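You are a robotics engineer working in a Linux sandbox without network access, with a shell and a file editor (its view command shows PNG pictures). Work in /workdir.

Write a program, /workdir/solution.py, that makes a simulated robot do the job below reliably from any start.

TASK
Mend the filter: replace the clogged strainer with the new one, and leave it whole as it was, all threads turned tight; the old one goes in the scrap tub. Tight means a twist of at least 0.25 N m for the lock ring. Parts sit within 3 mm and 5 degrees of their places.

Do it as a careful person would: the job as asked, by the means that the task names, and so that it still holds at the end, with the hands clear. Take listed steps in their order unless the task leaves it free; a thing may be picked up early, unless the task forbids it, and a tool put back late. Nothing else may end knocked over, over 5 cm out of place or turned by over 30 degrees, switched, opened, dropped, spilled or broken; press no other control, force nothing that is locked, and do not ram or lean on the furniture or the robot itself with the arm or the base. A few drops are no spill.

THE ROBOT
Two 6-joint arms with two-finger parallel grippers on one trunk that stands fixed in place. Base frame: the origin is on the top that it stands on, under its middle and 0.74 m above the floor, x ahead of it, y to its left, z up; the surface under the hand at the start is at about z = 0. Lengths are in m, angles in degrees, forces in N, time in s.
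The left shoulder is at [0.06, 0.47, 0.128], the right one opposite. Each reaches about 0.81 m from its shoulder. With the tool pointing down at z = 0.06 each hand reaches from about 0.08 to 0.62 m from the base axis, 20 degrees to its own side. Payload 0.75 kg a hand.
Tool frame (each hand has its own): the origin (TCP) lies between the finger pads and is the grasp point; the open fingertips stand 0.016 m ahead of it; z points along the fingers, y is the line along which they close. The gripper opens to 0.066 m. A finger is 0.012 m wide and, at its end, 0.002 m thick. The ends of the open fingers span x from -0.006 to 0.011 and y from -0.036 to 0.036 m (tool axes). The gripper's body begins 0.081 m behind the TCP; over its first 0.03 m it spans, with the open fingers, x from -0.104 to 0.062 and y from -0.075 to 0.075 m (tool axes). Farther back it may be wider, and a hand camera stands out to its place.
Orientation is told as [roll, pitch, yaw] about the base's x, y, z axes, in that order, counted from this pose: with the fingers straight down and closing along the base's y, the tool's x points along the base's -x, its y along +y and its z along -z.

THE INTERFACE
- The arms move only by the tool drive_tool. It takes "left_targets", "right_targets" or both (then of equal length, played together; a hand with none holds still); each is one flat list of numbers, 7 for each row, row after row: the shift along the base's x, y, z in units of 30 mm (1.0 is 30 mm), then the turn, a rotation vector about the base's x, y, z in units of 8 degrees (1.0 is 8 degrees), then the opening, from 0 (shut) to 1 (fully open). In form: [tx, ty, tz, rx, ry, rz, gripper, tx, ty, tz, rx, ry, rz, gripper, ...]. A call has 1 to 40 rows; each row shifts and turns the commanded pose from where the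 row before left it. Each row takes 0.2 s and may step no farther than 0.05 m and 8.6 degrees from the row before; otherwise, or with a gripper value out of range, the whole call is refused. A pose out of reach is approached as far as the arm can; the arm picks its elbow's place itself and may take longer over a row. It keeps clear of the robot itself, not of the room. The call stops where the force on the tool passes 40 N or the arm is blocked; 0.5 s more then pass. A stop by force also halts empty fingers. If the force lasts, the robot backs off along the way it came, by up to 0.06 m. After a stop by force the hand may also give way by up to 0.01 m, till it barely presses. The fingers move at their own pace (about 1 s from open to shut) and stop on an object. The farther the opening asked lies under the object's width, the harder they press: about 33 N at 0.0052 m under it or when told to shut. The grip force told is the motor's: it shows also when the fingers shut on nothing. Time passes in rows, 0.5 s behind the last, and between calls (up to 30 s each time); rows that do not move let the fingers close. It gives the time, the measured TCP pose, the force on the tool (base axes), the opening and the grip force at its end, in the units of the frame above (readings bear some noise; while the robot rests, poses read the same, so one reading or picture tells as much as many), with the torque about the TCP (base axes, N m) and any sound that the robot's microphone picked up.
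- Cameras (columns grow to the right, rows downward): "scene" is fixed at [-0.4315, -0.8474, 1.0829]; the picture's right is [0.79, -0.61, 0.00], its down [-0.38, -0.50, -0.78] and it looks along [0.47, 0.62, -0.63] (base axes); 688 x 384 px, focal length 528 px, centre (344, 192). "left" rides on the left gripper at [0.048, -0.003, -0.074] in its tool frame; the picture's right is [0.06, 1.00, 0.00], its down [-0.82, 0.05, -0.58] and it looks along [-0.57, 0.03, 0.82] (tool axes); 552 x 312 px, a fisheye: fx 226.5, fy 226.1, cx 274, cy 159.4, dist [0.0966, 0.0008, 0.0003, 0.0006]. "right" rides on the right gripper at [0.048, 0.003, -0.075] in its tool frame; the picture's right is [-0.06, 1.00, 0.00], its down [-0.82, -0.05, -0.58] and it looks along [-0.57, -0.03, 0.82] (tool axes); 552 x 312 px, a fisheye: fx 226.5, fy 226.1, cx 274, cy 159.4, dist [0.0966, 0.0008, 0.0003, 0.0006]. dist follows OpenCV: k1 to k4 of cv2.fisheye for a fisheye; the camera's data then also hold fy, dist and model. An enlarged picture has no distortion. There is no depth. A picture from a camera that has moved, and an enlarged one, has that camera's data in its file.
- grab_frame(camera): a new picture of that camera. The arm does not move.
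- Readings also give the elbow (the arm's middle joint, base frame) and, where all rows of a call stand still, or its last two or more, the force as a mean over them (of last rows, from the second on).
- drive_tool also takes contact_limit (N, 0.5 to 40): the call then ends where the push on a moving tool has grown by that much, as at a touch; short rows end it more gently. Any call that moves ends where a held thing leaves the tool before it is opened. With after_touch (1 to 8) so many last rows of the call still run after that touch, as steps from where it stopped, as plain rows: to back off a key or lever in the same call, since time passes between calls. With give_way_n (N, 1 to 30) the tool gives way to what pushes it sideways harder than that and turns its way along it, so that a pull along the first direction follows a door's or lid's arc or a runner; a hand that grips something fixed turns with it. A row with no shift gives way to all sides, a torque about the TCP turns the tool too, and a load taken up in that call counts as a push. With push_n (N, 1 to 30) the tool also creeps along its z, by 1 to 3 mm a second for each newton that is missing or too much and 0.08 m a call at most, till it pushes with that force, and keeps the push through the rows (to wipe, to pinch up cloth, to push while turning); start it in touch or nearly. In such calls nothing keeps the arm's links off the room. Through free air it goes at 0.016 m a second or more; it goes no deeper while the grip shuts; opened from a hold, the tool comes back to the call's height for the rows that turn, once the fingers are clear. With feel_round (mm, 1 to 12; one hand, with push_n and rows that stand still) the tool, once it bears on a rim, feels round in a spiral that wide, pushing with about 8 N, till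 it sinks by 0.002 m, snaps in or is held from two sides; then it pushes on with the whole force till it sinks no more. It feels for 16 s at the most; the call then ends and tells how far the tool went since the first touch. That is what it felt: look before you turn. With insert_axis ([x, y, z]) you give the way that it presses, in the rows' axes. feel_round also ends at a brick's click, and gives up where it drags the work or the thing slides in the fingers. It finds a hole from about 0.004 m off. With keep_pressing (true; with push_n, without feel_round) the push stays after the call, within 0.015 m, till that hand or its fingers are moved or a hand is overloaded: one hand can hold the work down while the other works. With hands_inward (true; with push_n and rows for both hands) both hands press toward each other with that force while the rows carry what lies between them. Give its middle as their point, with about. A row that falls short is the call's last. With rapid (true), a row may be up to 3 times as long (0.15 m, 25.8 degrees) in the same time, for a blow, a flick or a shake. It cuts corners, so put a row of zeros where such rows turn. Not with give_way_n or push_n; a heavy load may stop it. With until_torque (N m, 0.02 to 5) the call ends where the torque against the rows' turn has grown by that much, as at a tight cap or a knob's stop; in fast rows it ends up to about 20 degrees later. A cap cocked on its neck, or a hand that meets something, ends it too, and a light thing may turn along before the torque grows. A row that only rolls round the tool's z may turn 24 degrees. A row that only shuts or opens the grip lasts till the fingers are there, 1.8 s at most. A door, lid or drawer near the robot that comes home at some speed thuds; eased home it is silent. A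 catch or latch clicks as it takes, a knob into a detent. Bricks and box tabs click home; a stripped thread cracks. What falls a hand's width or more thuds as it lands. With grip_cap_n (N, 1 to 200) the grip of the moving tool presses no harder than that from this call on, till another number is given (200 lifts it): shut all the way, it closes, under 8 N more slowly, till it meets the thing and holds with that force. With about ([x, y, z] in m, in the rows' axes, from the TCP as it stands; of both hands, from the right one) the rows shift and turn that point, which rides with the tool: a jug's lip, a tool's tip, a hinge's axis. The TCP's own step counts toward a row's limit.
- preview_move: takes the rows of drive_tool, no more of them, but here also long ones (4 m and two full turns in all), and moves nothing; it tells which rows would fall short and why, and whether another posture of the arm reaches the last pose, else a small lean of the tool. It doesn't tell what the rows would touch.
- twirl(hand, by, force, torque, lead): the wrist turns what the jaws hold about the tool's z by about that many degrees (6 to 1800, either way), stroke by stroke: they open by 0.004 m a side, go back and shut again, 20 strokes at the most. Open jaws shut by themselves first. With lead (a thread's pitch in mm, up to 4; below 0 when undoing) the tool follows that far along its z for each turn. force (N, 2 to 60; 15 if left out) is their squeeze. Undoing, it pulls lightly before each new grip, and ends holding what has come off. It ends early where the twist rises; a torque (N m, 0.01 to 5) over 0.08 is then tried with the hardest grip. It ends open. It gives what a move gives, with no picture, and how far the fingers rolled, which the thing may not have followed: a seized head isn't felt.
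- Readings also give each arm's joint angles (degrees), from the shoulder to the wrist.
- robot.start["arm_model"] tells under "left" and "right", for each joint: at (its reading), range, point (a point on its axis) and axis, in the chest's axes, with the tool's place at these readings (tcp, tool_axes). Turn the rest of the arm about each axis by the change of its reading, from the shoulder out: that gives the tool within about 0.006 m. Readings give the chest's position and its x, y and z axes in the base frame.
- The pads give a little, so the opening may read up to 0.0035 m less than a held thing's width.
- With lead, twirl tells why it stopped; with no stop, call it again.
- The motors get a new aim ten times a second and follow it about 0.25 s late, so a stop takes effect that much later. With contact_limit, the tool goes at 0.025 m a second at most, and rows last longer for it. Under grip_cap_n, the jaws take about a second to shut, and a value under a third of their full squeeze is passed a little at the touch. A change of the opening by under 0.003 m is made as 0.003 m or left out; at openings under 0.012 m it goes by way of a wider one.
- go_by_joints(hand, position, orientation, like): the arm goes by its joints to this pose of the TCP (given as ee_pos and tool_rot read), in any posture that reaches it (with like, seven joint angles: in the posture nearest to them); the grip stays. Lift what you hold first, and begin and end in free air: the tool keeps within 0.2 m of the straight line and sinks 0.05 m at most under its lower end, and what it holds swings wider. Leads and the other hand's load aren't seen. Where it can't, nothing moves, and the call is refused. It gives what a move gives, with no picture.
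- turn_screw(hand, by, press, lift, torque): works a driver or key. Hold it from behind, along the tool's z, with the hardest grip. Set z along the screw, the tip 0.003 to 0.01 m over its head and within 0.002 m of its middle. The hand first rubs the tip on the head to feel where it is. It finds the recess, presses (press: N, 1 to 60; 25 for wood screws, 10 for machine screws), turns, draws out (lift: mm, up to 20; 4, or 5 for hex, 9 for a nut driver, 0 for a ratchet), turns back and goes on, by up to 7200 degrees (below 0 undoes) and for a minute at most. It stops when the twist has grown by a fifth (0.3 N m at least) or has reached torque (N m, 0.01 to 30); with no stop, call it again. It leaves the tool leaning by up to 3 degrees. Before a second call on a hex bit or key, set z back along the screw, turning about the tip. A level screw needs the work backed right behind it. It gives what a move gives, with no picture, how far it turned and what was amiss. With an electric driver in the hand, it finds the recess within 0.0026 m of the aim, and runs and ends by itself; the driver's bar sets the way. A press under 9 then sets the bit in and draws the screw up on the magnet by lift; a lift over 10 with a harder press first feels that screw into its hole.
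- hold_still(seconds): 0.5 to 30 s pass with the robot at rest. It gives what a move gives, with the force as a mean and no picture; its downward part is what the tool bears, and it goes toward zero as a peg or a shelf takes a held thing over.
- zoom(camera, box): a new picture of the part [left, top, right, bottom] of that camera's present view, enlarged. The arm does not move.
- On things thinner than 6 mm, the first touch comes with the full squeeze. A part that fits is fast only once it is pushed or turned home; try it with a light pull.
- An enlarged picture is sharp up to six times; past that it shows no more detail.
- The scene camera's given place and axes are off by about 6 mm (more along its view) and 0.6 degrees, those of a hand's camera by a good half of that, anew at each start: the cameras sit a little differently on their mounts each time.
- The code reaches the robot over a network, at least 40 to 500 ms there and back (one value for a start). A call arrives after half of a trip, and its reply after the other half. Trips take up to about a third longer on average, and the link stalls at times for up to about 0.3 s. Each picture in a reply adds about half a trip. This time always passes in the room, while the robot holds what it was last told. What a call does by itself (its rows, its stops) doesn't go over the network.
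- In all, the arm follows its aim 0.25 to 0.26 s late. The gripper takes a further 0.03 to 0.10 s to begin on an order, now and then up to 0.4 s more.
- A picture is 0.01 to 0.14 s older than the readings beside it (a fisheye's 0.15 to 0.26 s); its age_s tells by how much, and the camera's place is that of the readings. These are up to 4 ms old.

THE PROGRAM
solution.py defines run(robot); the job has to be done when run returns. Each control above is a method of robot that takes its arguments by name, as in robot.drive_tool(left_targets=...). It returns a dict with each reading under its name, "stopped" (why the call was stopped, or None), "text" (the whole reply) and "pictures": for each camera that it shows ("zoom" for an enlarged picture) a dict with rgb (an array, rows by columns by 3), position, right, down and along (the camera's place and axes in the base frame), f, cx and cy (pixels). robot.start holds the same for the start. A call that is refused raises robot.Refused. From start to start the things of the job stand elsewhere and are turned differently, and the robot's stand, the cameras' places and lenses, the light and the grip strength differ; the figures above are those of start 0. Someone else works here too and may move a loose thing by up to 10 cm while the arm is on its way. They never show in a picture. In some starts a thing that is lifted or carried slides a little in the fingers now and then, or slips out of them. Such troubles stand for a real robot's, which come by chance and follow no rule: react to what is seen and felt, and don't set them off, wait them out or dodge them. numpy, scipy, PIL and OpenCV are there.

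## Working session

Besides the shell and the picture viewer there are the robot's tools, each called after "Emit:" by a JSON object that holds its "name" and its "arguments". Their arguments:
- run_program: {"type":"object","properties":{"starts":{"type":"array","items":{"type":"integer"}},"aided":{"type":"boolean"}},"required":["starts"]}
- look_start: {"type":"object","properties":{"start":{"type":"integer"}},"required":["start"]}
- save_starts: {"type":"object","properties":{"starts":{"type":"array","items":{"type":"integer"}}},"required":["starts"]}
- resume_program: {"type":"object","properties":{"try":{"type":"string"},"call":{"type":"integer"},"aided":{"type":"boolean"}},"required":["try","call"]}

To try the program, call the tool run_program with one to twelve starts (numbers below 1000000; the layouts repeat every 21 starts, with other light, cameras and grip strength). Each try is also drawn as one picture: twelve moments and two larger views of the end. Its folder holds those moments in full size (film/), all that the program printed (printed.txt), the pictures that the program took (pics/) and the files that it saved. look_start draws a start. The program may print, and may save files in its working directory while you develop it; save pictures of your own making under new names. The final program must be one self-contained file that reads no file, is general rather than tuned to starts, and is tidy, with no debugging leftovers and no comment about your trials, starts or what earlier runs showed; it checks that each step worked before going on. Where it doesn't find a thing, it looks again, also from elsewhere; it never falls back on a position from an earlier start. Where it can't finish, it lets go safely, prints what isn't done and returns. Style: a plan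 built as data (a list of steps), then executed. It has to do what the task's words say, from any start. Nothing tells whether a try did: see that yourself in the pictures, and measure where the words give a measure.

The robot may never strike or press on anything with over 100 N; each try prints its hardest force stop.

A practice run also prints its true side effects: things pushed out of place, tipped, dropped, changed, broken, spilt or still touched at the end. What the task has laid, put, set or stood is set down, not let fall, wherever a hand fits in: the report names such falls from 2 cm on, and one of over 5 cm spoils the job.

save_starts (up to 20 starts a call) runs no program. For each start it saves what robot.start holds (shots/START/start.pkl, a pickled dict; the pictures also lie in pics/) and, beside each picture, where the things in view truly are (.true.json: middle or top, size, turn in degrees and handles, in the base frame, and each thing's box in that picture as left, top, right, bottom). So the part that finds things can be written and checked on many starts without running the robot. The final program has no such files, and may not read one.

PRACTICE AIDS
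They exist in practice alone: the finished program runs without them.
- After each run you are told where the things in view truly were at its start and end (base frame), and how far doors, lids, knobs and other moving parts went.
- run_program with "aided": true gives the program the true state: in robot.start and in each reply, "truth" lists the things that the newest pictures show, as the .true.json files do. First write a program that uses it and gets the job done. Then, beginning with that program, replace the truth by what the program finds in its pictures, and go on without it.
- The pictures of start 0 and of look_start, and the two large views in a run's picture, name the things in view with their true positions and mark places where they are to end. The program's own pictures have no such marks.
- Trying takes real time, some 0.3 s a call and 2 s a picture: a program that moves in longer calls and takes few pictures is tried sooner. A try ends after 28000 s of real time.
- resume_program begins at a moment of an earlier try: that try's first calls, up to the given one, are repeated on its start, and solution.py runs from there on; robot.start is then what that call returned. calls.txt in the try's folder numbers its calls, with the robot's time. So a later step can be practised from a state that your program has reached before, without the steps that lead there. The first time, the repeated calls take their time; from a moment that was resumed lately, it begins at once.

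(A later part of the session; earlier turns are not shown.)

```bash
cd /workdir; cat src/3sight.py
```

```text
# --------------------------------------------------------------------------------------- sight

WORK_AREA = np.array([(-0.1, -0.56), (0.58, 0.5)])
UNSURE = 0.4
LIKELY, SURE, PLAIN = 0.42, 0.6, 0.72  # shares of an outline that a picture bears out
PICTURE_WORTH = 10  # the errors along an outline go together: it tells as much as so many points


class Thing:
    """Solids with an uncertain pose, on the table or riding on another thing or a hand."""

    def __init__(self, belief, name, solids):
        self.belief, self.name, self.solids = belief, name, solids
        self.parent, self.base, self.tail = None, np.eye(4), np.eye(4)
        self.box = np.vstack([solid.box for solid in solids])
        self.cloud = np.vstack([solid.cloud for solid in solids])

    def put(self, pose, spread, parent=None, pivot=0.0):
        """Expect it at this pose in the parent's frame; it may tilt about the pivot's height."""
        self.parent, self.base = parent, pose @ frame(UP * pivot)
        self.tail = frame(-UP * pivot)
        self.belief.reset(self.name, spread)

    def nudge(self, rise=0.0, spin=0.0):
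        self.tail = self.tail @ frame(UP * rise, UP * spin)

    def pose(self, mean=None):
        own = self.base @ self.belief.offset(self.name, mean) @ self.tail
        return self.parent.pose(mean) @ own if self.parent else own

    def point(self, height=0.0):
        return carry(self.pose(), UP * height)

    def lineage(self):
        return [self] + (self.parent.lineage() if self.parent else [])

    def unknowns(self):
        return [self.name] + (self.parent.unknowns() if self.parent else [])


class View:
    """A picture with its lens; points and rays are in the camera's frame."""

    def __init__(self, picture):
        self.rgb = picture["rgb"]
        self.image = cv2.GaussianBlur(self.rgb.astype(np.float32), (0, 0), 1.0)
        self.size = np.array(self.rgb.shape[1::-1])
        self.focal = np.array([picture["f"], picture.get("fy", picture["f"])])
        self.centre = np.array([picture["cx"], picture["cy"]])
        self.bend = picture["dist"] if picture.get("model") == "fisheye" else None
        axes = np.array([picture["right"], picture["down"], picture["along"]]).T
        self.told = frame(picture["position"], Rotation.from_matrix(axes).as_rotvec())

    def stretch(self, angle):
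        return 1 + sum(k * angle ** (2 * i + 2) for i, k in enumerate(self.bend))

    def pixels(self, points):
        if self.bend is None:
            return points[:, :2] / np.maximum(points[:, 2:], 1e-3) * self.focal + self.centre
        angle = np.arctan2(length(points[:, None, :2]), points[:, 2:])
        return unit(points[:, :2]) * angle * self.stretch(angle) * self.focal + self.centre

    def rays(self, pixels):
        plane = (np.asarray(pixels, float) - self.centre) / self.focal
        if self.bend is None:
            return unit(np.c_[plane, np.ones(len(plane))])
        angle = radius = length(plane[:, None])
        for _ in range(10):
            angle = radius / self.stretch(angle)
        return np.c_[unit(plane) * np.sin(angle), np.cos(angle)]

    def grid(self):
        """The rays of every fourth pixel, row by row, and the number of rows."""
        pixels = np.mgrid[2:self.size[0]:4, 2:self.size[1]:4].T
        return self.rays(pixels.reshape(-1, 2)), len(pixels)

    def misfits(self, light=1.0):
        """How unlike each pixel is to each paint; the hue counts far more than the brightness."""
        shade = np.array([[1, -1, 0], [0, -0.6, 0.6], [0.07, 0.07, 0.07]]).T
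        found, known = (np.log(rgb + 12) @ shade for rgb in (self.image * light, PAINT_COLOURS))
        return length(found[:, :, None] - known)

    def paints(self):
        """The nearest paint of each pixel, with the table's wood as the measure of the light."""
        middle = self.image[:130, 170:380].reshape(-1, 3)
        red, green, blue = middle.T
        wood = middle[(red > 1.1 * blue) & (blue > 0.4 * green) & (green > 50)]
        return self.misfits(PAINT_COLOURS[0] / np.median(wood, axis=0) if len(wood) > 500 else 1.0).argmin(2)


def as_seen(camera, things):
    return [(solid, inverse(camera) @ thing.pose()) for thing in things for solid in thing.solids]


def first_hits(solids, rays):
    """For each ray: the distance to the nearest solid, which solid, which face, which paint."""
    far = np.full(len(rays), np.inf)
    solid, face, paint = np.full(len(rays), -1), np.zeros(len(rays), int), np.zeros(len(rays), int)
    for index, (shape, pose) in enumerate(solids):
        middle = carry(pose, shape.box.mean(0))
        radius = length(shape.box - shape.box.mean(0)).max()
        near = np.flatnonzero(middle @ middle - (rays @ middle) ** 2 < radius ** 2)
        if len(near):
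            distance, which = shape.hit(inverse(pose)[:3, 3], rays[near] @ pose[:3, :3])
            nearer = distance < far[near]
            near, which = near[nearer], which[nearer]
            far[near], solid[near] = distance[nearer], index
            face[near], paint[near] = which, shape.paints[which]
    return far, solid, face, paint


class Outline:
    """The edges that some things should show in a view, and how the picture bears them out."""

    def __init__(self, view, camera, things, others, mean):
        self.view = view
        solids, found = [], []
        for owner, thing in enumerate(things + others):
            pose = inverse(camera) @ thing.pose(mean)
            for shape in thing.solids:
                if owner < len(things):
                    far = length(carry(pose, shape.box.mean(0)))
                    points, tangents = shape.edges(inverse(pose)[:3, 3], 7 * far / view.focal[0])
                    seen = carry(pose, points)
                    pixels = view.pixels(seen)
                    along = view.pixels(carry(pose, points + 1e-4 * tangents)) - pixels
                    shown = (seen[:, 2] > 0.02) & ((pixels > 4) & (pixels < view.size - 5)).all(1)
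                    found.append([column[shown] for column in (
                        points, pixels, unit(along[:, ::-1] * [1, -1]), length(seen),
                        np.full(len(points), owner), np.full(len(points), len(solids)))])
                solids.append((shape, pose))
        points, pixels, normals, distance, owners, own = map(np.concatenate, zip(*found))
        rays = view.rays(np.vstack([pixels - 1.2 * normals, pixels + 1.2 * normals, pixels]))
        far, solid, face, paint = (column.reshape(3, -1) for column in first_hits(solids, rays))
        shown = ((far[2] > distance - 1.2 * MM) & (solid[:2] == own).any(0)
                 & ((solid[0] != solid[1]) | (face[0] != face[1])))
        self.points, self.pixels, self.normals = points[shown], pixels[shown], normals[shown]
        self.owners = owners[shown]
        first, second = PAINT_COLOURS[paint[:2, shown]]
        self.contrast, self.strong = unit(second - first), length(second - first) > 75
        self.hue = unit(np.cross(first, second))
        self.tinted = np.isin(paint[:2, shown], paint_codes("slate", "wood")).all(0) & self.strong

    def across(self, camera, things, mean):
        """Where the edge points fall along their normals under another estimate."""
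        poses = np.array([inverse(camera) @ thing.pose(mean) for thing in things])[self.owners]
        seen = np.einsum("nij,nj->ni", poses[:, :3, :3], self.points) + poses[:, :3, 3]
        return (self.view.pixels(seen) * self.normals).sum(1)

    def matches(self, reach):
        """How far off each edge is found along its normal, and how clear it is (0 to 1).

        Between slate and wood the change of hue counts, which the board's shadow lacks.
        """
        steps = np.arange(-reach - 1, reach + 1.01, 0.5)
        grid = self.pixels[:, None] + steps[:, None] * self.normals[:, None]
        along = self.normals[:, None, ::-1] * [1, -1]
        strip = np.mean([cv2.remap(self.view.image, (grid + side * along).astype(np.float32), None,
                                   cv2.INTER_LINEAR, borderMode=cv2.BORDER_REPLICATE)
                         for side in (-2, 0, 2)], axis=0)
        slope, steps = (strip[:, 4:] - strip[:, :-4]) / 2, steps[2:-2]
        size, signed = length(slope), (slope * self.contrast[:, None]).sum(2)
        edge = size * 0.7 + np.where(self.strong[:, None], 0.3 * signed + 0.2 * signed.clip(None, 0), 0)
        light = length(strip.mean(1))
        hue = (np.cross(strip[:, 2:-2], slope) * self.hue[:, None]).sum(2) / (light[:, None] + 1)
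        edge = np.where(self.tinted[:, None], 2 * hue + 0.1 * edge, edge)
        left, middle, right = edge[:, :-2], edge[:, 1:-1], edge[:, 2:]
        peak, steps = (middle >= left) & (middle > right), steps[1:-1]
        merit = peak * np.sqrt(np.clip(middle, 0, 40)) / (1 + (steps / (0.7 * reach)) ** 2)
        best = np.arange(len(merit)), merit.argmax(1)
        bend = np.minimum(left[best] - 2 * middle[best] + right[best], -1e-6)
        fine = 0.25 * np.clip((left[best] - right[best]) / bend, -1, 1)
        faint = 0.9 + 0.008 * light
        return steps[best[1]] + fine, peak[best] * np.clip((middle[best] / faint - 1) / 4, 0, 1)

    def best_shift(self, reach):
        """The shift of the whole outline that lays it on the most edges."""
        image = cv2.GaussianBlur(self.view.image, (0, 0), 1.5)
        slopes = [np.pad(cv2.Sobel(image, -1, *order, scale=1 / 8), ((reach,), (reach,), (0,)))
                  for order in ((1, 0), (0, 1))]
        votes = np.zeros((reach + 1, reach + 1), np.float32)
        for i in range(0, len(self.pixels), max(1, len(self.pixels) // 250)):
            u, v = np.round(self.pixels[i]).astype(int)
            window = np.s_[v:v + 2 * reach + 1:2, u:u + 2 * reach + 1:2]
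            slope = slopes[0][window] * self.normals[i, 0] + slopes[1][window] * self.normals[i, 1]
            edge = slope @ self.contrast[i] if self.strong[i] else length(slope) / 2
            votes += np.clip(edge, 0, 10)
        row, column = np.unravel_index(cv2.GaussianBlur(votes, (0, 0), 1).argmax(), votes.shape)
        return 2.0 * np.array([column, row]) - reach

    def support(self):
        """The share of the outline that the picture shows where it is expected."""
        if len(self.pixels) < 15:
            return 0.0
        off, clear = self.matches(3)
        return np.average((np.abs(off) < 1.5) & (clear > 0.2), weights=0.15 + self.strong)


def fit(belief, view, arm, things, others, good, tries):
    """Lay the things' outlines on the picture; the belief takes the result if it is good."""
    slots = belief.free(arm.camera_unknowns() + [n for thing in things for n in thing.unknowns()])
    prior, spread = belief.mean[slots], belief.cov[np.ix_(slots, slots)]
    firmness = np.linalg.inv(spread)

    def with_values(values):
        mean = belief.mean.copy()
        mean[slots] = values
        return mean

    def outline_at(values):
        mean = with_values(values)
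        return Outline(view, arm.camera(mean), things, others, mean)

    def across(outline, values):
        mean = with_values(values)
        return outline.across(arm.camera(mean), things, mean)

    def refine(values, search):
        for reach in ((0, 40, 29, 20, 14, 10) if search else ()) + (7, 5, 3, 3, 2):
            outline = outline_at(values)
            if len(outline.pixels) < 15:
                return 0.0, values, None, None
            here = across(outline, values)
            slope = np.array([across(outline, values + 1e-3 * step) - here
                              for step in np.eye(len(slots))]).T / 1e-3
            if reach:
                off, clear = outline.matches(reach)
                trust, tolerance = (clear * (0.1 + outline.strong), 0.7) if reach > 7 else (clear, 0.35)
            else:
                blur = np.sqrt(((slope @ spread) * slope).sum(1).mean())
                off = outline.normals @ outline.best_shift(int(np.clip(3.5 * blur, 12, 160)))
            change = np.zeros(len(slots))
            for _ in range(5):
                weight = (trust / (reach + (off - slope @ change) ** 2 / (tolerance ** 2 * reach)) ** 2
                          if reach else np.full(len(off), 1e-2))
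                normal = (slope.T * weight) @ slope + firmness
                change = np.linalg.solve(normal, slope.T @ (weight * off) + firmness @ (prior - values))
            values = values + change
        support = outline_at(values).support()
        surprise = (values - prior) @ firmness @ (values - prior)
        return support - 0.002 * surprise, values, normal - firmness, weight.sum()

    draws = np.random.default_rng(0).multivariate_normal(prior, spread, tries)
    results = []
    for values, search in [(prior, False), (prior, True)] + [(draw, True) for draw in draws]:
        results.append(refine(values, search))
        merit, values, evidence, amount = max(results, key=lambda result: result[0])
        if merit > PLAIN and len(results) > 1:
            break
    if merit > good:
        pull = (evidence + firmness) @ (values - prior)
        share = min(1.0, PICTURE_WORTH / amount)
        cov = np.linalg.inv(share * evidence + firmness)
        belief.condition(slots, prior + share * cov @ pull, cov)
    return merit


def painted_share(view, near, paints):
    """For each pixel, how much it counts as having one of the paints; what is near hides it."""
    rays, rows = view.grid()
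    hidden = (np.isfinite(first_hits(near, rays)[0]) | (rays[:, 2] < 0.55)).reshape(rows, -1)
    hidden = cv2.resize(cv2.dilate(hidden.astype(np.uint8), np.ones((3, 3))), tuple(view.size)) > 0
    painted = np.isin(view.paints(), paint_codes(*paints)) & ~hidden
    _, patches, sizes, _ = cv2.connectedComponentsWithStats((~painted).astype(np.uint8), connectivity=4)
    painted |= sizes[patches, cv2.CC_STAT_AREA] < 2500
    return cv2.GaussianBlur(np.where(hidden, UNSURE, painted), (0, 0), 1.5)


def filling(view, camera, painted, solid, pose, shifts):
    """For each shift of a pose, how much more of the paint lies within the solid than around it."""
    middle, half = solid.box.mean(0), np.ptp(solid.box, axis=0) / 2
    inside = middle + half * list(product(*[np.linspace(-0.92, 0.92, 5) if size > 40 * MM
                                            else (-0.6, 0, 0.6) for size in half]))
    square = np.array([step[:2] / np.abs(step).max() for step in map(level, np.arange(24) * 15 * DEG)])
    around = middle + square @ np.diag(half + 7 * MM)[np.abs(pose[2, :3]) < 0.7]
    spots = shifts[:, None] + carry(pose, np.vstack([inside, around]))
    pixels = view.pixels(carry(inverse(camera), spots.reshape(-1, 3))).astype(np.float32)
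    share = cv2.remap(painted, pixels.reshape(len(shifts), -1, 2), None, cv2.INTER_LINEAR, borderValue=UNSURE)
    return share[:, :len(inside)].mean(1) - share[:, len(inside):].mean(1)


def guesses(view, camera, marks, rests):
    """Poses at which the marks (solid, its height, where its paint shows) fit the view; best first."""
    solid, height, painted = marks[0]
    rays = view.rays(np.argwhere(painted[::2, ::2] > 0.6)[:, ::-1] * 2) @ camera[:3, :3].T
    floor = camera[:3, 3] - rays * camera[2, 3] / np.minimum(rays[:, 2:], -1e-3)
    rays = rays[((floor[:, :2] > WORK_AREA[0]) & (floor[:, :2] < WORK_AREA[1])).all(1) & (rays[:, 2] < -0.55)]
    rays, found, kept = rays[::len(rays) // 1500 + 1], [], []
    for rest in rests if len(rays) else ():
        centre = carry(rest, solid.box.mean(0) + UP * height)
        places = camera[:3, 3] + rays * (centre[2] - camera[2, 3]) / rays[:, 2:]
        score = np.mean([filling(view, camera, shown, shape, rest @ frame(UP * rise), places - centre)
                         for shape, rise, shown in marks], axis=0)
        found += [(score[i], places[i], moved(rest, places[i] - centre)) for i in np.argsort(-score)[:60]]
    apart = np.ptp(solid.box, axis=0).max() / 2
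    for score, place, pose in sorted(found, key=lambda guess: -guess[0]):
        if score > 0.3 and all(length(place - other) > apart or pose[:3, 2] @ rival[:3, 2] < 0.3
                               for other, rival in kept):
            kept.append((place, pose))
    return [pose for _, pose in kept]
```

```bash
cd /workdir; cat src/4arm.py src/5cell.py
```

```text
# ---------------------------------------------------------------------------------------- arms

JOINTS = [0, 1, 3, 4, 5, 6]
FULL_OPENING = 0.066
PAD = np.array([2.7, 0, 8]) * MM
STRAIGHT_WRIST = 12 * DEG
# A joint rests off its aim by its sag per N m of load, and trails it by its play and its drag per N m.
SERVO_SAG = np.array([0, 0.15, 0.14, 0.3, 0.45, 0]) * DEG
SERVO_PLAY = np.array([0.25, 0.23, 0.33, 0, 0, 0.19]) * DEG
SERVO_DRAG = np.array([0, 0.044, 0.01, 0, 0, 0]) * DEG
MOST_DRIFT = 2.5 * DEG


def eased(steps):
    """Shares of a way, slow at both ends and no more than 1 / steps apart on average."""
    shares = np.linspace(0, 1, int(1.25 * steps) + 2)[1:]
    return shares - 0.4 * np.sin(2 * np.pi * shares) / (2 * np.pi)


class Finger:
    """A finger as the hand's camera sees it."""

    def __init__(self, arm, side):
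        self.arm, self.side, self.solids = arm, side, FINGERS[side]

    def pose(self, mean=None):
        return self.arm.pose(mean) @ frame((0, self.side * self.arm.opening / 2, 0))

    def unknowns(self):
        return self.arm.unknowns()


class Arm:
    """An arm's kinematics, the errors of its readings, and moves that allow for soft joints."""

    def __init__(self, robot, belief, side, team):
        self.robot, self.belief, self.side, self.team = robot, belief, side, team
        model, chest = robot.start["arm_model"][side], np.array(robot.start["chest position"])
        self.home = np.array(model["at"])[JOINTS] * DEG
        self.limits = np.array(model["range"])[JOINTS] * DEG
        self.pivots = np.array(model["point"])[JOINTS] + chest
        self.axes = unit(np.array(model["axis"])[JOINTS])
        self.rest = frame(model["tcp"] + chest,
                          Rotation.from_matrix(np.array(model["tool_axes"]).T).as_rotvec())
        self.shoulder = self.pivots[1]
        tool, axes, pivots = self.chain(np.zeros(6))
        self.upper_arm, self.forearm = pivots[2] - pivots[1], length(pivots[4] - pivots[2])
        self.wrist, self.sense = length(tool[:3, 3] - pivots[4]), np.sign(axes[0, 2])
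        belief.reset(side + " joints", np.array([1.2, 1.2, 1.5, 2.5, 2.5, 2.5]) * DEG)
        belief.reset(side + " give", np.array([0, 0.1, 0.15, 0, 0.5, 0]) * DEG)
        belief.reset(side + " slack", doubt(0.5, 0.5, 0.5, 0.3, 0.3, 0.3))
        belief.reset(side + " mount", doubt(2.3, 2.3, 4.2, 0.3, 0.3, 0.3))
        self.fingers = [Finger(self, 1), Finger(self, -1)]
        self.told, self.known = None, {}
        self.read(robot.start)
        self.lens = View(robot.start["pictures"][side])
        self.mount = inverse(self.told) @ self.lens.told
        self.grip = 1.0
        self.resync()

    # Kinematics

    def chain(self, angles):
        """The tool's pose and the joints' axes and pivots at these angles."""
        link, axes, pivots = np.eye(4), np.zeros((6, 3)), np.zeros((6, 3))
        for i, angle in enumerate(angles - self.home):
            axes[i], pivots[i] = link[:3, :3] @ self.axes[i], carry(link, self.pivots[i])
            joint = frame(turn=self.axes[i] * angle)
            joint[:3, 3] = self.pivots[i] - joint[:3, :3] @ self.pivots[i]
            link = link @ joint
        return link @ self.rest, axes, pivots

    def solve(self, pose, angles):
        """The joint angles for a pose, nearest to the given ones, and whether they reach it."""
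        for _ in range(30):
            tool, axes, pivots = self.chain(angles)
            error = gap(tool, pose)
            if np.abs(error).max() < 2e-5:
                break
            jacobian = np.vstack([np.cross(axes, tool[:3, 3] - pivots).T, axes.T])
            step = np.linalg.solve(jacobian.T @ jacobian + 1e-5 * np.eye(6), jacobian.T @ error)
            angles = np.clip(angles + step * min(1, 0.4 / np.abs(step).max()), *self.limits.T)
        return angles, np.abs(error).max() < 5e-4

    def posture(self, pose):
        """The joint angles for a pose with the elbow up and the forearm rolled least, or None."""
        wrist = carry(pose, -UP * self.wrist) - self.shoulder
        upper, fore, span = length(self.upper_arm), self.forearm, length(wrist)
        if not 0.12 < span < upper + fore - 0.006:
            return None
        slope = np.arctan2(length(wrist[:2]), wrist[2])
        first = slope - np.arccos((span ** 2 + upper ** 2 - fore ** 2) / (2 * span * upper))
        second = slope + np.arccos((span ** 2 + fore ** 2 - upper ** 2) / (2 * span * fore))
        first -= np.arctan2(self.upper_arm[0], self.upper_arm[2])
        left = inverse(frame(turn=UP * heading(wrist)) @ frame(turn=(0, second, 0))) @ pose
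        roll = wrapped(2 * heading(left[:3, 2])) / 2
        left = frame(turn=-UP * roll) @ left
        angles = np.array([heading(wrist), first, second - first, roll,
                           np.arctan2(left[0, 2], left[2, 2]), np.arctan2(left[1, 0], left[1, 1])])
        angles[[0, 3, 5]] *= self.sense
        free = (angles > self.limits[:, 0] + 8 * DEG) & (angles < self.limits[:, 1] - 8 * DEG)
        return angles if free.all() else None

    def eased_into_reach(self, pose):
        """The pose, with the fingers leaning outwards as far as it takes to bring it well within reach."""
        axis = level(self.bearing(pose[:3, 3]) - 90 * DEG)
        options = [moved(pose, turn=axis * lean * DEG) for lean in range(0, 26, 5)]
        return next((option for option in options if self.posture(moved(option, UP * 8 * MM)) is not None), pose)

    def awkwardness(self, *poses):
        """A cost for a way through poses that twists the wrist or nears a stretched or singular posture."""
        postures = [self.posture(pose) for pose in poses]
        if any(angles is None for angles in postures):
            return np.inf
        _, _, elbow, roll, pitch, spin = np.transpose(postures) / DEG
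        if np.ptp(np.sign(pitch)) or np.abs(pitch).min() < 8:
            return np.inf
        outreach = np.array([length((carry(pose, -UP * self.wrist) - self.shoulder)[:2]) for pose in poses])
        strains = [(55 - elbow) / 12, (20 - np.abs(pitch)) / 10, (0.16 - outreach) / 0.03]
        return ((roll / 40) ** 2 + (spin / 90) ** 2 + (np.clip(strains, 0, None) ** 2).sum(0)).max()

    def load(self, angles):
        """The torque of the arm's own weight on each joint."""
        tool, axes, pivots = self.chain(angles)
        masses = [(2, 0.8, pivots[1] + pivots[2]), (3, 0.8, pivots[2] + pivots[4]),
                  (6, 1.1, pivots[4] + tool[:3, 3])]
        return sum((np.arange(6) < joints) * (np.cross(ends / 2 - pivots, -9.81 * mass * UP) * axes).sum(1)
                   for joints, mass, ends in masses)

    def stretch(self, start, end):
        """The length of a move between two postures, turns counted as ways."""
        shift = length(self.chain(end)[0][:3, 3] - self.chain(start)[0][:3, 3])
        return max(shift, np.abs(end - start).max() / (220 * DEG))

    def bearing(self, point):
        return heading(point - self.shoulder)

    # Where the hand truly is

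    def read(self, reply):
        before = self.told
        turn = Rotation.from_euler("xyz", reply[self.side + "_tool_rot"], degrees=True)
        self.told = frame(reply[self.side + "_ee_pos"], turn.as_rotvec()) @ TOOL_DOWN
        self.angles = self.solve(self.told, np.array(reply[self.side + "_joint angles"])[JOINTS] * DEG)[0]
        self.weight, self.known = self.load(self.angles), {}
        self.opening = reply[self.side + "_opening"]
        self.force = np.array(reply.get(self.side + "_mean force", reply[self.side + "_force"]))
        self.torque = np.array(reply[self.side + "_ft_torque"])
        if before is not None:
            way = length(gap(before, self.told) * [1, 1, 1, 0.15, 0.15, 0.15])
            self.belief.fade(self.side + " slack", np.exp(-way / 0.1))

    def misreading(self, weight, mean=None):
        value = self.belief.value
        return value(self.side + " joints", mean) + value(self.side + " give", mean) * weight

    def pose(self, mean=None):
        error = self.misreading(self.weight, mean)
        key = error.tobytes()
            self.known[key] = self.chain(self.angles + error)[0]
        return self.known[key] @ self.belief.offset(self.side + " slack", mean)

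    def lineage(self):
        return [self]

    def unknowns(self):
        return [self.side + name for name in (" joints", " give", " slack")]

    def camera(self, mean=None):
        return self.pose(mean) @ self.mount @ self.belief.offset(self.side + " mount", mean)

    def camera_unknowns(self):
        return self.unknowns() + [self.side + " mount"]

    def readings_for(self, pose, angles):
        """The joint readings at which the hand truly has this pose, and whether it can."""
        error = self.misreading(self.load(angles))
        true, reached = self.solve(pose @ inverse(self.belief.offset(self.side + " slack")), angles + error)
        return true - self.misreading(self.load(true - error)), reached

    # Moves

    def resync(self):
        """Take the motors' aim to be where it just holds the arm."""
        self.strain, self.drift = np.zeros(6), np.zeros(6)
        self.aim = self.chain(self.angles - SERVO_SAG * self.weight)[0]

    def call(self, control, **arguments):
        """Use a control of the robot; returns why it stopped early or fell short, if it did."""
        self.reply = getattr(self.robot, control)(**arguments)
        for arm in self.team.values():
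            arm.read(self.reply)
        stop = self.reply["stopped"] or ("out of reach" in self.reply["text"] and "out of reach")
        if stop:
            self.resync()
        return stop

    def check(self, stop):
        if stop:
            raise Trouble(f"the {self.side} arm was stopped: {stop}")

    def motors_for(self, angles, before):
        """The motors' aim that pulls each joint through its friction, from before to these readings."""
        load = self.load(angles)
        play = SERVO_PLAY + SERVO_DRAG * np.abs(load)
        self.strain = np.clip(self.strain + 12 * (angles - before), -play, play)
        return angles + self.strain - SERVO_SAG * load - self.drift

    def learn(self, before, wanted):
        """After a free move, put the miss down to the friction as far as it can be, and the rest to drift."""
        play = SERVO_PLAY + SERVO_DRAG * np.abs(self.weight)
        strain = wanted + self.strain - self.angles
        slid = (self.angles - before) * np.sign(self.strain) > 0.1 * DEG
        self.strain = np.where(slid, self.strain, np.clip(strain, -play, play))
        self.drift = self.drift + 0.55 * (self.strain - strain)
        if np.abs(self.drift).max() > MOST_DRIFT:
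            self.resync()

    def drive(self, waypoints, free=True, rest=1, **options):
        """Lead the joints through readings; returns the stop, if any."""
        aims, steps, start = [self.aim], [], self.angles
        for angles, before in zip(waypoints, [start, *waypoints]):
            aims.append(self.chain(self.motors_for(angles, before))[0])
            step = gap(*aims[-2:])
            parts = int(max(length(step[:3]) / 0.048, length(step[3:]) / (8.4 * DEG))) + 1
            steps += [step / parts] * parts
        steps += [np.zeros(6)] * rest
        for first in range(0, len(steps), 40):
            rows = {self.side + "_targets": [float(value) for step in steps[first:first + 40]
                                             for value in (*step[:3] / 0.03, *step[3:] / (8 * DEG), self.grip)]}
            if len(steps) > 8 and "fall short" in self.robot.preview_move(**rows)["text"]:
                return "out of reach"
            for step in steps[first:first + 40]:
                self.aim = moved(self.aim, step[:3], step[3:])
            stop = self.call("drive_tool", **rows, **options)
            if stop:
                return stop
        if waypoints and free:
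            self.learn(start, waypoints[-1])
        return None

    def leap(self, angles):
        """Go to these readings by the joints alone."""
        motors = self.motors_for(angles, self.angles)
        aim = self.chain(motors)[0]
        turn = Rotation.from_matrix((aim @ TOOL_DOWN)[:3, :3]).as_euler("xyz", degrees=True)
        self.check(self.call("go_by_joints", hand=self.side, position=aim[:3, 3].tolist(),
                             orientation=turn.tolist(), like=np.insert(motors / DEG, 2, 0).tolist()))
        self.aim = aim

    def follow(self, path):
        """Follow joint readings; rows cannot lead the wrist through straight, so it leaps there."""
        pitches = np.array([angles[4] for angles in path]) * np.sign(self.angles[4])
        if (pitches < 0).any():
            crossing = np.argmax(pitches < 0)
            before = np.flatnonzero(pitches[:crossing] > STRAIGHT_WRIST).max(initial=-1)
            after = np.flatnonzero(pitches < -STRAIGHT_WRIST).min(initial=len(path) - 1)
            self.check(self.drive(path[:before + 1], rest=0))
            self.leap(path[after])
            self.follow(path[after + 1:])
        else:
            self.check(self.drive(path))

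    def line(self, start, end, angles, speed):
        """Joint readings that lead the pads straight, eased at both ends; the wrist rolls the way it can."""
        start, end = start @ frame(PAD), end @ frame(PAD)
        shift, tip = end[:3, 3] - start[:3, 3], swing(start[:3, 2], end[:3, 2])
        roll = heading((inverse(moved(start, turn=tip)) @ end)[:3, 0])
        for roll in (roll, roll - np.sign(roll) * 2 * np.pi):
            waypoints = [angles]
            for share in eased(max(length(shift), np.hypot(length(tip), roll) / (220 * DEG)) / speed):
                pose = moved(start, share * shift, share * tip) @ frame(turn=UP * share * roll)
                readings, reached = self.readings_for(pose @ frame(-PAD), waypoints[-1])
                if not reached:
                    break
                waypoints.append(readings)
            else:
                return waypoints[1:]
        raise Trouble(f"the {self.side} arm cannot reach there")

    def route(self, poses, speed=0.03):
        waypoints = [self.angles]
        for start, end in zip([self.pose(), *poses], poses):
            waypoints += self.line(start, end, waypoints[-1], speed)
        return waypoints[1:]

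    def go(self, *poses, speed=0.03, **options):
        self.check(self.drive(self.route(poses, speed), **options))

    def settle(self, pose, tip=(0, 0, 0), tries=3):
        """Nudge the joints till a point that rides on the hand is where the pose has it."""
        for _ in range(tries):
            miss = length(carry(pose, tip) - carry(self.pose(), tip))
            if miss < 1.2 * MM and length(gap(self.pose(), pose)[3:]) < 0.9 * DEG:
                return
            wanted = self.readings_for(pose, self.angles)[0] - self.angles
            wanted[np.abs(wanted) < 0.08 * DEG] = 0
            self.check(self.drive([self.angles + wanted / 2, self.angles + wanted]))

    def set_fingers(self, opening, **options):
        self.grip = min(1.0, opening / FULL_OPENING)
        return self.drive([], **options)


# ------------------------------------------------------------------------------- the workplace

BETWEEN_FINGERS = [150, 20, 400, 160]
LOOKOUTS = {
    "left": [(0.20, 0.21, -65, -15), (0.15, 0.28, -70, -15), (0.22, 0.09, -65, 0),
             (0.10, 0.17, -85, -15), (0.32, 0.20, -45, 0), (0.20, 0.30, 0, -15)],
    "right": [(0.25, -0.25, 55, -15), (0.14, -0.27, 70, -15), (0.27, -0.14, 55, 0),
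              (0.10, -0.17, 85, -15), (0.37, -0.28, 35, 0), (0.32, -0.40, 15, -15)],
}
RESTS = {"left": (0.20, 0.33, -85, 0), "right": (0.25, -0.34, 90, 0)}
FIELD = 110 * MM
RAISE, RISES = np.array([0, 1, 0, 0, 0, 0]) * DEG, (0, 7, 14, 26)
ROOM = 25 * MM
NUDGE = doubt(0.7, 0.7, 0.7, 0.4, 0.4, 0.4)
LYING = doubt(6, 25, 25, 8, 5)

# How to search for a thing: its signs, each a list of (solid, its height, its paints), the poses
# it may rest in, their spread when upright, in how many turns it looks alike, and how much of its
# outline must show.
Search = namedtuple("Search", "signs rests spread turns proof", defaults=[1, SURE])


def lookout(x, y, facing, lean):
    return tool_pose((x, y, 0.3), facing * DEG, lean * DEG)


class Cell:
    """Both arms and all that is known of the things around them."""

    def __init__(self, robot):
        self.robot, self.belief = robot, Belief()
        self.arms = {}
        self.arms.update({side: Arm(robot, self.belief, side, self.arms) for side in ("left", "right")})
        self.things, self.searches, self.missing, self.unseen = {}, {}, set(), set()

    def add(self, name, solids, parent=None, place=(0, 0, 0), spread=doubt(0), search=None):
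        thing = self.things[name] = Thing(self.belief, name, solids)
        thing.put(frame(np.array(place) * MM), spread, self.things.get(parent))
        if search:
            self.searches[thing] = search
            if not parent:
                self.missing.add(thing)
        return thing

    def other(self, arm):
        return next(other for other in self.arms.values() if other is not arm)

    def present(self):
        return [thing for thing in self.things.values() if not self.missing & set(thing.lineage())]

    def family(self, head):
        """The thing or hand's riders, after the thing itself."""
        riders = [thing for thing in self.present() if head in thing.lineage()[1:]]
        return [head] * isinstance(head, Thing) + riders

    # Looking

    def picture(self, arm, points=None):
        """An enlarged picture of the hand's camera, round the points or between the fingers."""
        box = BETWEEN_FINGERS
        if points is not None:
            seen = carry(inverse(arm.camera()), points)
            middle = unit(unit(seen).mean(0)) * np.median(length(seen))
            field = [middle + FIELD / 2 * level(angle) for angle in np.arange(4) * 90 * DEG]
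            pixels = arm.lens.pixels(np.vstack([seen, field]))
            low = np.clip(pixels.min(0) - 8, 0, arm.lens.size - 40)
            box = [int(x) for x in (*low, *np.clip(pixels.max(0) + 8, low + 40, arm.lens.size))]
        return View(self.robot.zoom(camera=arm.side, box=box)["pictures"]["zoom"])

    def outlines(self, *heads):
        return np.vstack([carry(thing.pose(), thing.cloud) for head in heads
                          for thing in self.family(head) if thing not in self.unseen])

    def match(self, arm, view, things, good, tries=3):
        """How well the view shows the things; above `good`, what is known of them is updated."""
        things = [thing for thing in things if thing not in self.unseen]
        if not things:
            return 0.0
        others = self.present() + arm.fingers + self.other(arm).fingers
        others = [thing for thing in others if thing not in things and thing not in self.unseen]
        return fit(self.belief, view, arm, things, others, good, tries)

    def unsettle(self, head):
        """Allow that a thing has been nudged, and that the loose parts in it have shifted."""
        self.belief.loosen(head.name, NUDGE)
        for rider in self.family(head)[1:]:
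            if rider in self.searches:
                self.belief.fade(rider.name, 0.8)

    def look(self, arm, *heads, good=LIKELY, around=()):
        """Whether one new picture shows each of these things about where it is thought to be."""
        view, seen = self.picture(arm, self.outlines(*around or heads)), []
        for head in heads:
            self.unsettle(head)
            seen.append(self.match(arm, view, self.family(head), good) > good)
        return all(seen)

    def seems_raised(self, arm, thing, *rises):
        """Whether the colours in a new picture fit a thing better at one of these rises than as expected."""
        view = self.picture(arm, self.outlines(thing.parent))
        self.match(arm, view, [thing.parent], LIKELY)
        paintings = []
        for rise in (0.0, *rises):
            thing.nudge(rise)
            shown = [other for other in self.present() + arm.fingers if other not in self.unseen]
            paintings.append(first_hits(as_seen(arm.camera(), shown), view.grid()[0])[3])
            thing.nudge(-rise)
        telling = np.ptp(paintings, axis=0) > 0
        misfits = view.misfits()[2::4, 2::4].reshape(len(telling), -1)
        totals = [misfits[telling, painting[telling]].sum() for painting in paintings]
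        say("raised?", thing.name, np.round(np.array(totals) / max(1, telling.sum()), 2), telling.sum())
        return telling.sum() > 60 and min(totals) < 0.85 * totals[0]

    def spot(self, arm, thing):
        """Search the hand's present view for a thing."""
        view = View(self.robot.grab_frame(camera=arm.side)["pictures"][arm.side])
        camera, search = arm.camera(), self.searches[thing]
        near = as_seen(camera, arm.fingers + self.family(arm))
        self.missing.discard(thing)
        for sign in search.signs:
            marks = [(solid, height, painted_share(view, near, paints)) for solid, height, paints in sign]
            for pose in guesses(view, camera, marks, search.rests)[:4]:
                before = self.belief.mean.copy(), self.belief.cov.copy()
                if self.confirm(arm, thing, pose):
                    return True
                self.belief.mean, self.belief.cov = before
        self.missing.add(thing)
        return False

    def confirm(self, arm, thing, pose):
        """Whether a close picture shows the thing near this pose; its riders tell how it is turned."""
        search, riders = self.searches[thing], self.family(thing)[1:]
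        thing.put(pose, search.spread if upright(pose) else LYING, pivot=thing.box[:, 2].mean())
        points = self.outlines(thing)
        view = self.picture(arm, np.vstack([points + 12 * MM, points - 12 * MM]))
        if search.turns > 1:
            if self.match(arm, view, [thing], SURE, 8) < SURE:
                return False
            merits = []
            for _ in range(search.turns):
                merits.append(self.match(arm, view, riders, np.inf, 0))
                thing.nudge(spin=2 * np.pi / search.turns)
            thing.nudge(spin=2 * np.pi / search.turns * np.argmax(merits))
            if max(merits) < sorted(merits)[-2] + 0.08:
                return False
        elif riders and self.match(arm, view, [thing] + riders, LIKELY, 8) > LIKELY:
            for rider in riders:
                self.match(arm, view, [rider], SURE, 6)
        return self.match(arm, view, [thing] + riders, search.proof) > search.proof

    def find(self, arm, thing):
        """Search from where the hand is, then from one lookout after another."""
        if self.spot(arm, thing):
            return
        for searcher in (arm, self.other(arm)):
            for place in LOOKOUTS[searcher.side]:
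                self.travel(searcher, lookout(*place))
                if self.spot(searcher, thing):
                    return
            self.travel(searcher, lookout(*RESTS[searcher.side]))
        raise Trouble(f"the {thing.name} is nowhere to be seen")

    # Keeping clear

    def obstacles(self, arm, spared=()):
        """The solids of each thing in a hand's way, with the base frame in that thing's frame."""
        other = self.other(arm)
        things = [thing for thing in self.present() + other.fingers
                  if thing not in spared and thing not in self.family(arm)]
        return [(thing.solids, inverse(thing.pose())) for thing in things] + [(HAND, inverse(other.pose()))]

    def load_cloud(self, arm):
        held = self.family(arm)
        return carry(inverse(arm.pose()), self.outlines(held[0])) if held else np.zeros((0, 3))

    def travel(self, arm, pose, speed=0.03):
        """Go to a pose joint by joint, with the arm raised or by way of its rest if things require."""
        start, goal = arm.angles + arm.misreading(arm.weight), arm.posture(pose)
        if goal is None:
            raise Trouble(f"the {arm.side} arm cannot reach there")
        cloud = np.vstack([hand_cloud(arm.opening), self.load_cloud(arm)])
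        obstacles, rest = self.obstacles(arm), arm.posture(lookout(*RESTS[arm.side]))
        detours = [(0.1 * (up + down) + 4 * len(via), [start - RAISE * up, *via, goal - RAISE * down])
                   for up, down, via in product(RISES, RISES, ([], [rest]))]
        best = np.inf, None
        for effort, detour in sorted(detours, key=lambda option: option[0]):
            if effort + 0.7 > best[0]:
                break
            path = [first + share * (last - first) for first, last in zip([start, *detour], [*detour, goal])
                    for share in eased(arm.stretch(first, last) / speed) if (first != last).any()]
            gaps = np.array([clearances(carry(arm.chain(angles)[0], cloud), obstacles)
                             for angles in [start] + path])
            wanted, least = gaps[[0, -1]].min(0) - 3 * MM, gaps.min(0)
            cost = effort + 1e4 * (((ROOM - gaps) ** 2).sum() + (wanted - least).max().clip(0))
            if cost < best[0] and (least >= wanted.clip(None, 0)).all():
                best = cost, path
        if best[1] is None:
            raise Trouble(f"the {arm.side} hand has no free way")
        arm.follow([angles - arm.misreading(arm.load(angles)) for angles in best[1]])


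def hand_cloud(opening):
    fingers = [solid.cloud + (0, side * opening / 2, 0) for side in FINGERS for solid in FINGERS[side]]
    return np.vstack([solid.cloud for solid in HAND] + fingers)


def clearances(points, obstacles):
    """The least distance from the points to the table and to each obstacle, up to ROOM."""
    gaps = [min(ROOM, points[:, 2].min())]
    for solids, base in obstacles:
        own, least = carry(base, points), ROOM
        for solid in solids:
            near = own[((own > solid.box.min(0) - ROOM) & (own < solid.box.max(0) + ROOM)).all(1)]
            least = solid.distance(near).min(initial=least)
        gaps.append(least)
    return np.array(gaps)
```

```bash
cd /workdir; sed -n 1,320p src/6job.py
```

```text
# ------------------------------------------------------------------------------------- the job

STANDOFF, HOVER, PLAY, FIRST_LIFT = 55 * MM, 12 * MM, 18 * MM, 22 * MM
SPINS = [frame(turn=UP * angle * DEG) for angle in range(0, 360, 15)]
IN_HAND, SLID = doubt(2, 0.4, 2, 1, 3), doubt(3, 0.3, 5, 0.7, 6)
SETTLED, SHIFTED = doubt(1.5, 1.5, 3, 1.5, 1.5), doubt(6, 6, 4, 3, 3, 3)
LID_HEIGHT = 116.2 * MM
RING_NEARLY_TIGHT, RING_FREE, RING_HANGING = 103.1 * MM, 110.8 * MM, -14.1 * MM
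RISE_PER_RADIAN = 3 * MM / (2 * np.pi)
RING_WIDTH = 58.7 * MM
# Twists in N m, beyond what it takes to run the ring along its thread.
SEATED, TIGHT, FIRM, BINDING = 0.1, 0.28, 0.36, 0.45
STROKES = 24
TRIES = 5

# How a part is held: its width there, the height at which the pads lie, the squeeze in N, and
# how far over its seat it is let go.
Grip = namedtuple("Grip", "width height force release")
# Where a part goes: the holder, the part's possible poses in the holder's frame, how far it
# must rise to come free, and by how much its middle may be off.
Seat = namedtuple("Seat", "holder poses depth slack")


def flat(span, height=0.0):
    return [frame(UP * height, UP * angle * DEG) for angle in range(0, span, 6)]


def on_side(span, height, dip=0.0):
    return [pose @ frame(turn=(0, 90 * DEG + dip, 0)) for pose in flat(span, height)]


def furnish(cell):
    """Tell the cell what things there are, how they fit together and how to search for them."""
    standing, loose = doubt(25, 25), doubt(0.8, 0.8, 1, 0.7, 0.7)
    cell.add("trunk", [TRUNK])
    cell.add("canister", [CANISTER], search=Search(
        [[(KNOB, LID_HEIGHT, ["red"])], [(CANISTER, 0, ["black", "hole"])]], [np.eye(4)], standing, proof=LIKELY))
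    cell.add("valves", [VALVES], "canister")
    cell.add("board", [PLATE], search=Search(
        [[(PLATE, 0, ["slate", "black", "bore", "hole"])]], flat(90), doubt(25, 25, 0, 0, 0, 6), 4))
    cell.add("wide socket", [WIDE_SOCKET], "board", (60, 60, 0))
    cell.add("narrow socket", [NARROW_SOCKET], "board", (60, -60, 0))
    cell.add("stub", [STUB], "board", (-55, 55, 0))
    cell.add("tub", [TUB_FLOOR, *TUB_WALLS], search=Search(
        [[(TUB_MOUTH, 0, ["yellow"])]], flat(180), doubt(25, 25, 0, 0, 0, 6)))
    strainer_rests = [frame(UP * 6 * MM)] + on_side(180, 19 * MM)
    cell.add("new strainer", [NEW_STRAINER], search=Search(
        [[(NEW_STRAINER, 0, ["white", "mesh", "grey"])]], strainer_rests, doubt(25, 25, 4)))
    cell.add("old strainer", [OLD_STRAINER], "canister", (0, 0, 12), loose, Search(
        [[(OLD_STRAINER, 0, ["dirt"])]], strainer_rests, doubt(25, 25, 4)))
    cell.add("sheath", [SHEATH], "canister", (0, 0, 40), loose, Search(
        [[(SHEATH, 0, ["black", "hole"])]], on_side(360, 15 * MM, -4 * DEG), standing))
    cell.add("lid", [LID], "canister", (0, 0, 116.2), doubt(0.2, 0.2, 0.2), Search(
        [[(KNOB, 0, ["red"]), (LID, 0, ["blue", "grey", "mesh", "bore"]), (ROD, 0, ["grey", "mesh", "white"])]],
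        on_side(360, 32 * MM), standing))
    cell.add("ring", [RING], "lid", (0, 0, -14.4), doubt(0.2, 0.2, 0.5))
    cell.add("magnet", [KNOB, ROD], "lid", spread=doubt(0, 0, 0.3))
    cell.unseen = {cell.things["trunk"], cell.things["valves"]}


def grasp_pose(height, lean):
    """The tool in a part's frame, its pads at this height of the part's axis."""
    return tool_pose(UP * height, 0.0, lean * DEG) @ frame(-PAD)


def backed(tool, way=STANDOFF):
    return tool @ frame(-UP * way)


def end_for_end(part):
    return frame(UP * part.box[:, 2].max(), (0, np.pi, 0))


GRIPS = {
    "lid": Grip(42.4 * MM, 49 * MM, 25, -1.5 * MM),
    "sheath": Grip(24 * MM, 107 * MM, 20, 0.5 * MM),
    "old strainer": Grip(36.7 * MM, 115 * MM, 20, 2 * MM),
    "new strainer": Grip(36.7 * MM, 115 * MM, 20, 2 * MM),
}
BENEATH = {"lid": "sheath", "sheath": "old strainer"}
PARKING = {"lid": "narrow socket", "sheath": "wide socket", "old strainer": "tub", "new strainer": "board"}
LEANS = {25: 0.0, 35: 0.3, 15: 0.3, 5: 1.0, 75: 1.0, 85: 1.2, 65: 1.5, 50: 2.0}  # with their costs
TUB_POSES = [frame(UP * 23 * MM, UP * angle) @ frame(turn=(0, 90 * DEG, 0)) @ frame(-UP * 66 * MM)
             for angle in (0, np.pi)]
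BOARD_POSES = [frame((x * MM, y * MM, 9 * MM)) for x, y in product((-65, -10), (-65, -10))]
SEATS = {
    ("lid", "canister"): Seat("canister", [frame(UP * LID_HEIGHT)], 100 * MM, 3 * MM),
    ("sheath", "canister"): Seat("canister", [frame(UP * 40 * MM)], 92 * MM, 3 * MM),
    ("old strainer", "canister"): Seat("canister", [frame(UP * 12 * MM)], 104 * MM, 3 * MM),
    ("new strainer", "canister"): Seat("canister", [frame(UP * 12 * MM)], 104 * MM, 3 * MM),
    ("lid", "narrow socket"): Seat("narrow socket", [frame(UP * 75.2 * MM)], 45 * MM, 10 * MM),
    ("sheath", "wide socket"): Seat("wide socket", [frame(UP * 9 * MM)], 45 * MM, 10 * MM),
    ("old strainer", "tub"): Seat("tub", TUB_POSES, 110 * MM, 50 * MM),
    ("new strainer", "board"): Seat("board", BOARD_POSES, 20 * MM, 15 * MM),
}


class Job:
    """The actions that the plan is made of; each one looks before it acts and checks afterwards."""

    def __init__(self, robot):
        self.cell = Cell(robot)
        furnish(self.cell)
        self.belief, self.things = self.cell.belief, self.cell.things
        self.left, self.right = self.cell.arms.values()
        self.canister, self.lid, self.ring = (self.things[name] for name in ("canister", "lid", "ring"))
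        self.ways_out, self.running_torques = {}, [0.12]

    # Knowing where things are

    def calibrate(self, side):
        """Learn from the picture of its own fingers how a hand's camera sits."""
        arm = self.cell.arms[side]
        for place in LOOKOUTS[side]:
            self.cell.travel(arm, lookout(*place))
            if self.cell.match(arm, self.cell.picture(arm), arm.fingers, PLAIN, 8) > PLAIN:
                return
        raise Trouble(f"the {side} camera does not show its own fingers")

    def survey(self, side, *names):
        """Find the things that stand free, where they were or else anywhere."""
        arm = self.cell.arms[side]
        for thing in map(self.things.get, names):
            if thing.parent is None:
                self.cell.travel(arm, lookout(*LOOKOUTS[side][0]))
                proof = self.cell.searches[thing].proof
                if thing in self.cell.missing or not self.cell.look(arm, thing, good=proof):
                    self.cell.find(arm, thing)
        self.withdraw(side)

    def expect(self, arm, thing):
        """Look at a thing close by, and at what it stands on; a part that is gone from there is lost."""
        ground = thing.lineage()[-1]
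        heads = dict.fromkeys([ground, thing])
        if self.cell.look(arm, *heads, around=[thing]):
            return
        for head in heads:
            self.belief.loosen(head.name, SHIFTED)
        if self.cell.look(arm, *heads, good=(LIKELY + SURE) / 2, around=[thing]):
            return
        if thing is not ground:
            self.cell.missing.add(thing)
            if not self.cell.look(arm, ground, good=(LIKELY + SURE) / 2):
                self.cell.missing.discard(thing)
        raise Trouble(f"the {thing.name} is not where it was")

    def seat_in(self, part, seat, pose):
        spread = SETTLED if upright(pose) else LYING / 2
        part.put(pose, spread, self.things[seat.holder], part.box[:, 2].mean())
        if part is self.lid:
            height = RING_FREE - LID_HEIGHT if seat.holder == "canister" else RING_HANGING
            self.ring.put(frame(UP * height), doubt(0.5, 0.5, 2), part)

    def sits(self, part, seat):
        middle, holder = part.box.mean(0), self.things[seat.holder]
        misses = [carry(part.pose(), middle) - carry(holder.pose() @ pose, middle) for pose in seat.poses]
        return not isinstance(part.parent, Arm) and length(np.array(misses)).min() < seat.slack

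    def retrace(self, part):
        """Look for a lost part: in its seats first, then everywhere."""
        for (name, holder), seat in SEATS.items():
            if name == part.name and holder != "board":
                arm = self.right if "socket" in holder else self.left
                self.cell.travel(arm, lookout(*LOOKOUTS[arm.side][0]))
                self.seat_in(part, seat, seat.poses[0])
                self.cell.missing.discard(part)
                if self.cell.look(arm, part, good=SURE):
                    return
                self.cell.missing.add(part)
        if part is self.lid:
            self.ring.put(frame(), doubt(0.5, 0.5, 16), part)
        self.cell.find(self.left if part.name == "old strainer" else self.right, part)

    # Choosing how to hold

    def station(self, arm, grasp, poses, depth, opening, part, holder=None):
        """The cost and the pose of the handiest way round to have a held part at one of the poses."""
        options = []
        for pose, spin in product(poses, SPINS):
            tool = pose @ spin @ grasp
            stops = [backed(tool), tool, moved(tool, UP * depth)]
            options.append((arm.awkwardness(*stops), pose @ spin, stops))
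        hand, load = hand_cloud(opening), carry(inverse(part.pose()), self.cell.outlines(part))
        own = self.cell.family(part)
        fitting = self.cell.family(holder) if holder is self.canister else holder.lineage() if holder else []
        around_hand, around_load = self.cell.obstacles(arm, own), self.cell.obstacles(arm, own + fitting)
        best = np.inf, None
        for cost, pose, (off, on, up) in sorted(options, key=lambda option: option[0]):
            if cost >= best[0]:
                break
            hands = np.vstack([carry(tool, hand) for tool in (off, backed(on, STANDOFF / 2), on, up)])
            gaps = clearances(hands, around_hand)
            if holder:
                loads = np.vstack([carry(pose, load) + UP * rise for rise in (2 * MM, depth / 2, depth)])
                gaps = np.r_[gaps, clearances(loads, around_load)[1:]]
            cost += (((ROOM - gaps) / (10 * MM)) ** 2).sum() if gaps.min() > 0.5 * MM else np.inf
            best = min(best, (cost, pose), key=lambda option: option[0])
        return best

    def seat_station(self, arm, grasp, part, seat):
        holder = self.things[seat.holder]
        poses = [holder.pose() @ pose for pose in seat.poses]
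        return self.station(arm, grasp, poses, seat.depth + HOVER, GRIPS[part.name].width + PLAY, part, holder)

    def depth_of(self, part):
        """How far a part must rise from where it is to be free."""
        seat = part.parent and SEATS[part.name, part.parent.name]
        return seat.depth + HOVER if seat else 50 * MM

    def choose_grasp(self, arm, part, seat):
        """The tool in the part's frame that suits best both where the part is and where it goes.

        A strainer may be taken by either end; the second pose is that in the part's frame once
        the held end counts as its top.
        """
        grip, best = GRIPS[part.name], (np.inf, None, None)
        ends = [np.eye(4)] + [end_for_end(part)] * ("strainer" in part.name and not upright(part.pose()))
        for lean, cost in LEANS.items():
            grasp = grasp_pose(grip.height, lean)
            if cost < best[0]:
                cost += self.seat_station(arm, grasp, part, seat)[0]
            for end in ends if cost < best[0] else ():
                more, pose = self.station(arm, grasp, [part.pose() @ end], self.depth_of(part),
                                          grip.width + PLAY, part)
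                if cost + more < best[0]:
                    best = cost + more, inverse(part.pose()) @ pose @ grasp, grasp
        return best[1:] if best[0] < np.inf else None

    # Taking hold

    def reach(self, arm, thing, grasp, opening):
        """Bring the open fingers round a thing, to a pose in its frame."""
        def tool_at(way):
            tool = backed(thing.pose() @ grasp, way)
            return arm.eased_into_reach(tool) if way else tool

        self.cell.travel(arm, tool_at(STANDOFF))
        arm.set_fingers(opening)
        for _ in range(3):
            self.expect(arm, thing)
            if length(gap(arm.pose(), tool_at(STANDOFF))[:3]) < 5 * MM:
                break
            self.cell.travel(arm, tool_at(STANDOFF), speed=0.015)
        self.ways_out[arm] = arm.pose()
        for way in (25 * MM, 0.0):
            arm.go(tool_at(way), speed=0.015)
            self.expect(arm, thing)
            arm.settle(tool_at(way), PAD)
        state(arm, "reached", tool_at(0))

    def grips(self, arm, width):
        return -4 * MM < arm.opening - width < 2.5 * MM

    def clasp(self, arm, width, force):
        if arm.set_fingers(0.0, grip_cap_n=force):
            arm.set_fingers(0.0)
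        if not self.grips(arm, width):
            raise Trouble(f"the {arm.side} fingers did not close on a width of {width / MM:.0f} mm")

    def leave(self, arm):
        """Go back out the way the hand came in."""
        if arm in self.ways_out:
            arm.go(self.ways_out[arm], speed=0.015, free=not self.cell.family(arm))
            del self.ways_out[arm]

    def let_go(self, arm, opening):
        arm.set_fingers(opening)
        self.ways_out[arm] = arm.eased_into_reach(backed(arm.pose()))
        self.leave(arm)

    def take(self, arm, part, seat):
        """Pick a part up and lift it clear."""
        grip, depth, origin = GRIPS[part.name], self.depth_of(part), part.parent
        grasp = self.choose_grasp(arm, part, seat)
        if not grasp:
            raise Trouble(f"no way to hold the {part.name}")
        in_part, in_turned_part = grasp
        self.reach(arm, part, in_part, grip.width + PLAY)
        self.clasp(arm, grip.width, grip.force)
        held = inverse(arm.pose()) @ part.pose() @ in_part @ inverse(in_turned_part)
        pinch, axis = carry(held, UP * grip.height), held[:3, 2]
        held = moved(held, pinch * (0, -1, 0), swing(axis, unit(axis * (1, 0, 1))), about=pinch)
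        part.put(held, IN_HAND, arm, grip.height)
        self.ways_out[arm] = moved(arm.pose(), UP * depth)
        if origin is self.canister and part.name in BENEATH:
            self.draw_out(arm, part, self.things[BENEATH[part.name]])
        self.leave(arm)

    def draw_out(self, arm, part, beneath):
        """Lift a part out of the canister alone, rubbing off what clings to it; failing that, put it back."""
        start = arm.pose()
        raised = moved(start, UP * FIRST_LIFT)
        rubbing = [moved(raised, 3 * MM * level(turn * 120 * DEG), UP * (-1) ** turn * 10 * DEG, part.point())
                   for turn in range(6)]
        for way in [[]] + [rubbing] * 5:
            arm.go(*way, raised, speed=0.008, free=False)
            state(arm, "lifted", raised)
            if part is self.lid and not self.ring_hangs(arm, gap(start, arm.pose())[2]):
                break
            if not self.clings(beneath, arm, start):
                arm.go(self.ways_out[arm], speed=0.012)
                if not self.clings(beneath, arm, start):
                    return
        arm.go(start, moved(start, -UP * 15 * MM), start, speed=0.008, free=False)
        seat = SEATS[part.name, "canister"]
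        self.seat_in(part, seat, seat.poses[0])
        self.let_go(arm, GRIPS[part.name].width + PLAY)
        raise Trouble(f"the {part.name} does not come out alone")

    def ring_hangs(self, arm, lift):
        """Whether the ring hangs from the lifted lid, rather than holding on to the canister."""
        self.ring.put(frame(UP * RING_HANGING), doubt(0.3, 0.3, 1), self.lid)
        on_thread = RING_FREE - LID_HEIGHT - RING_HANGING
        return not self.cell.seems_raised(arm, self.ring, on_thread, on_thread - lift)

    def clings(self, thing, arm, start):
        """Whether a thing in the canister has risen along with the hand."""
        return thing.parent is self.canister and self.cell.seems_raised(
```

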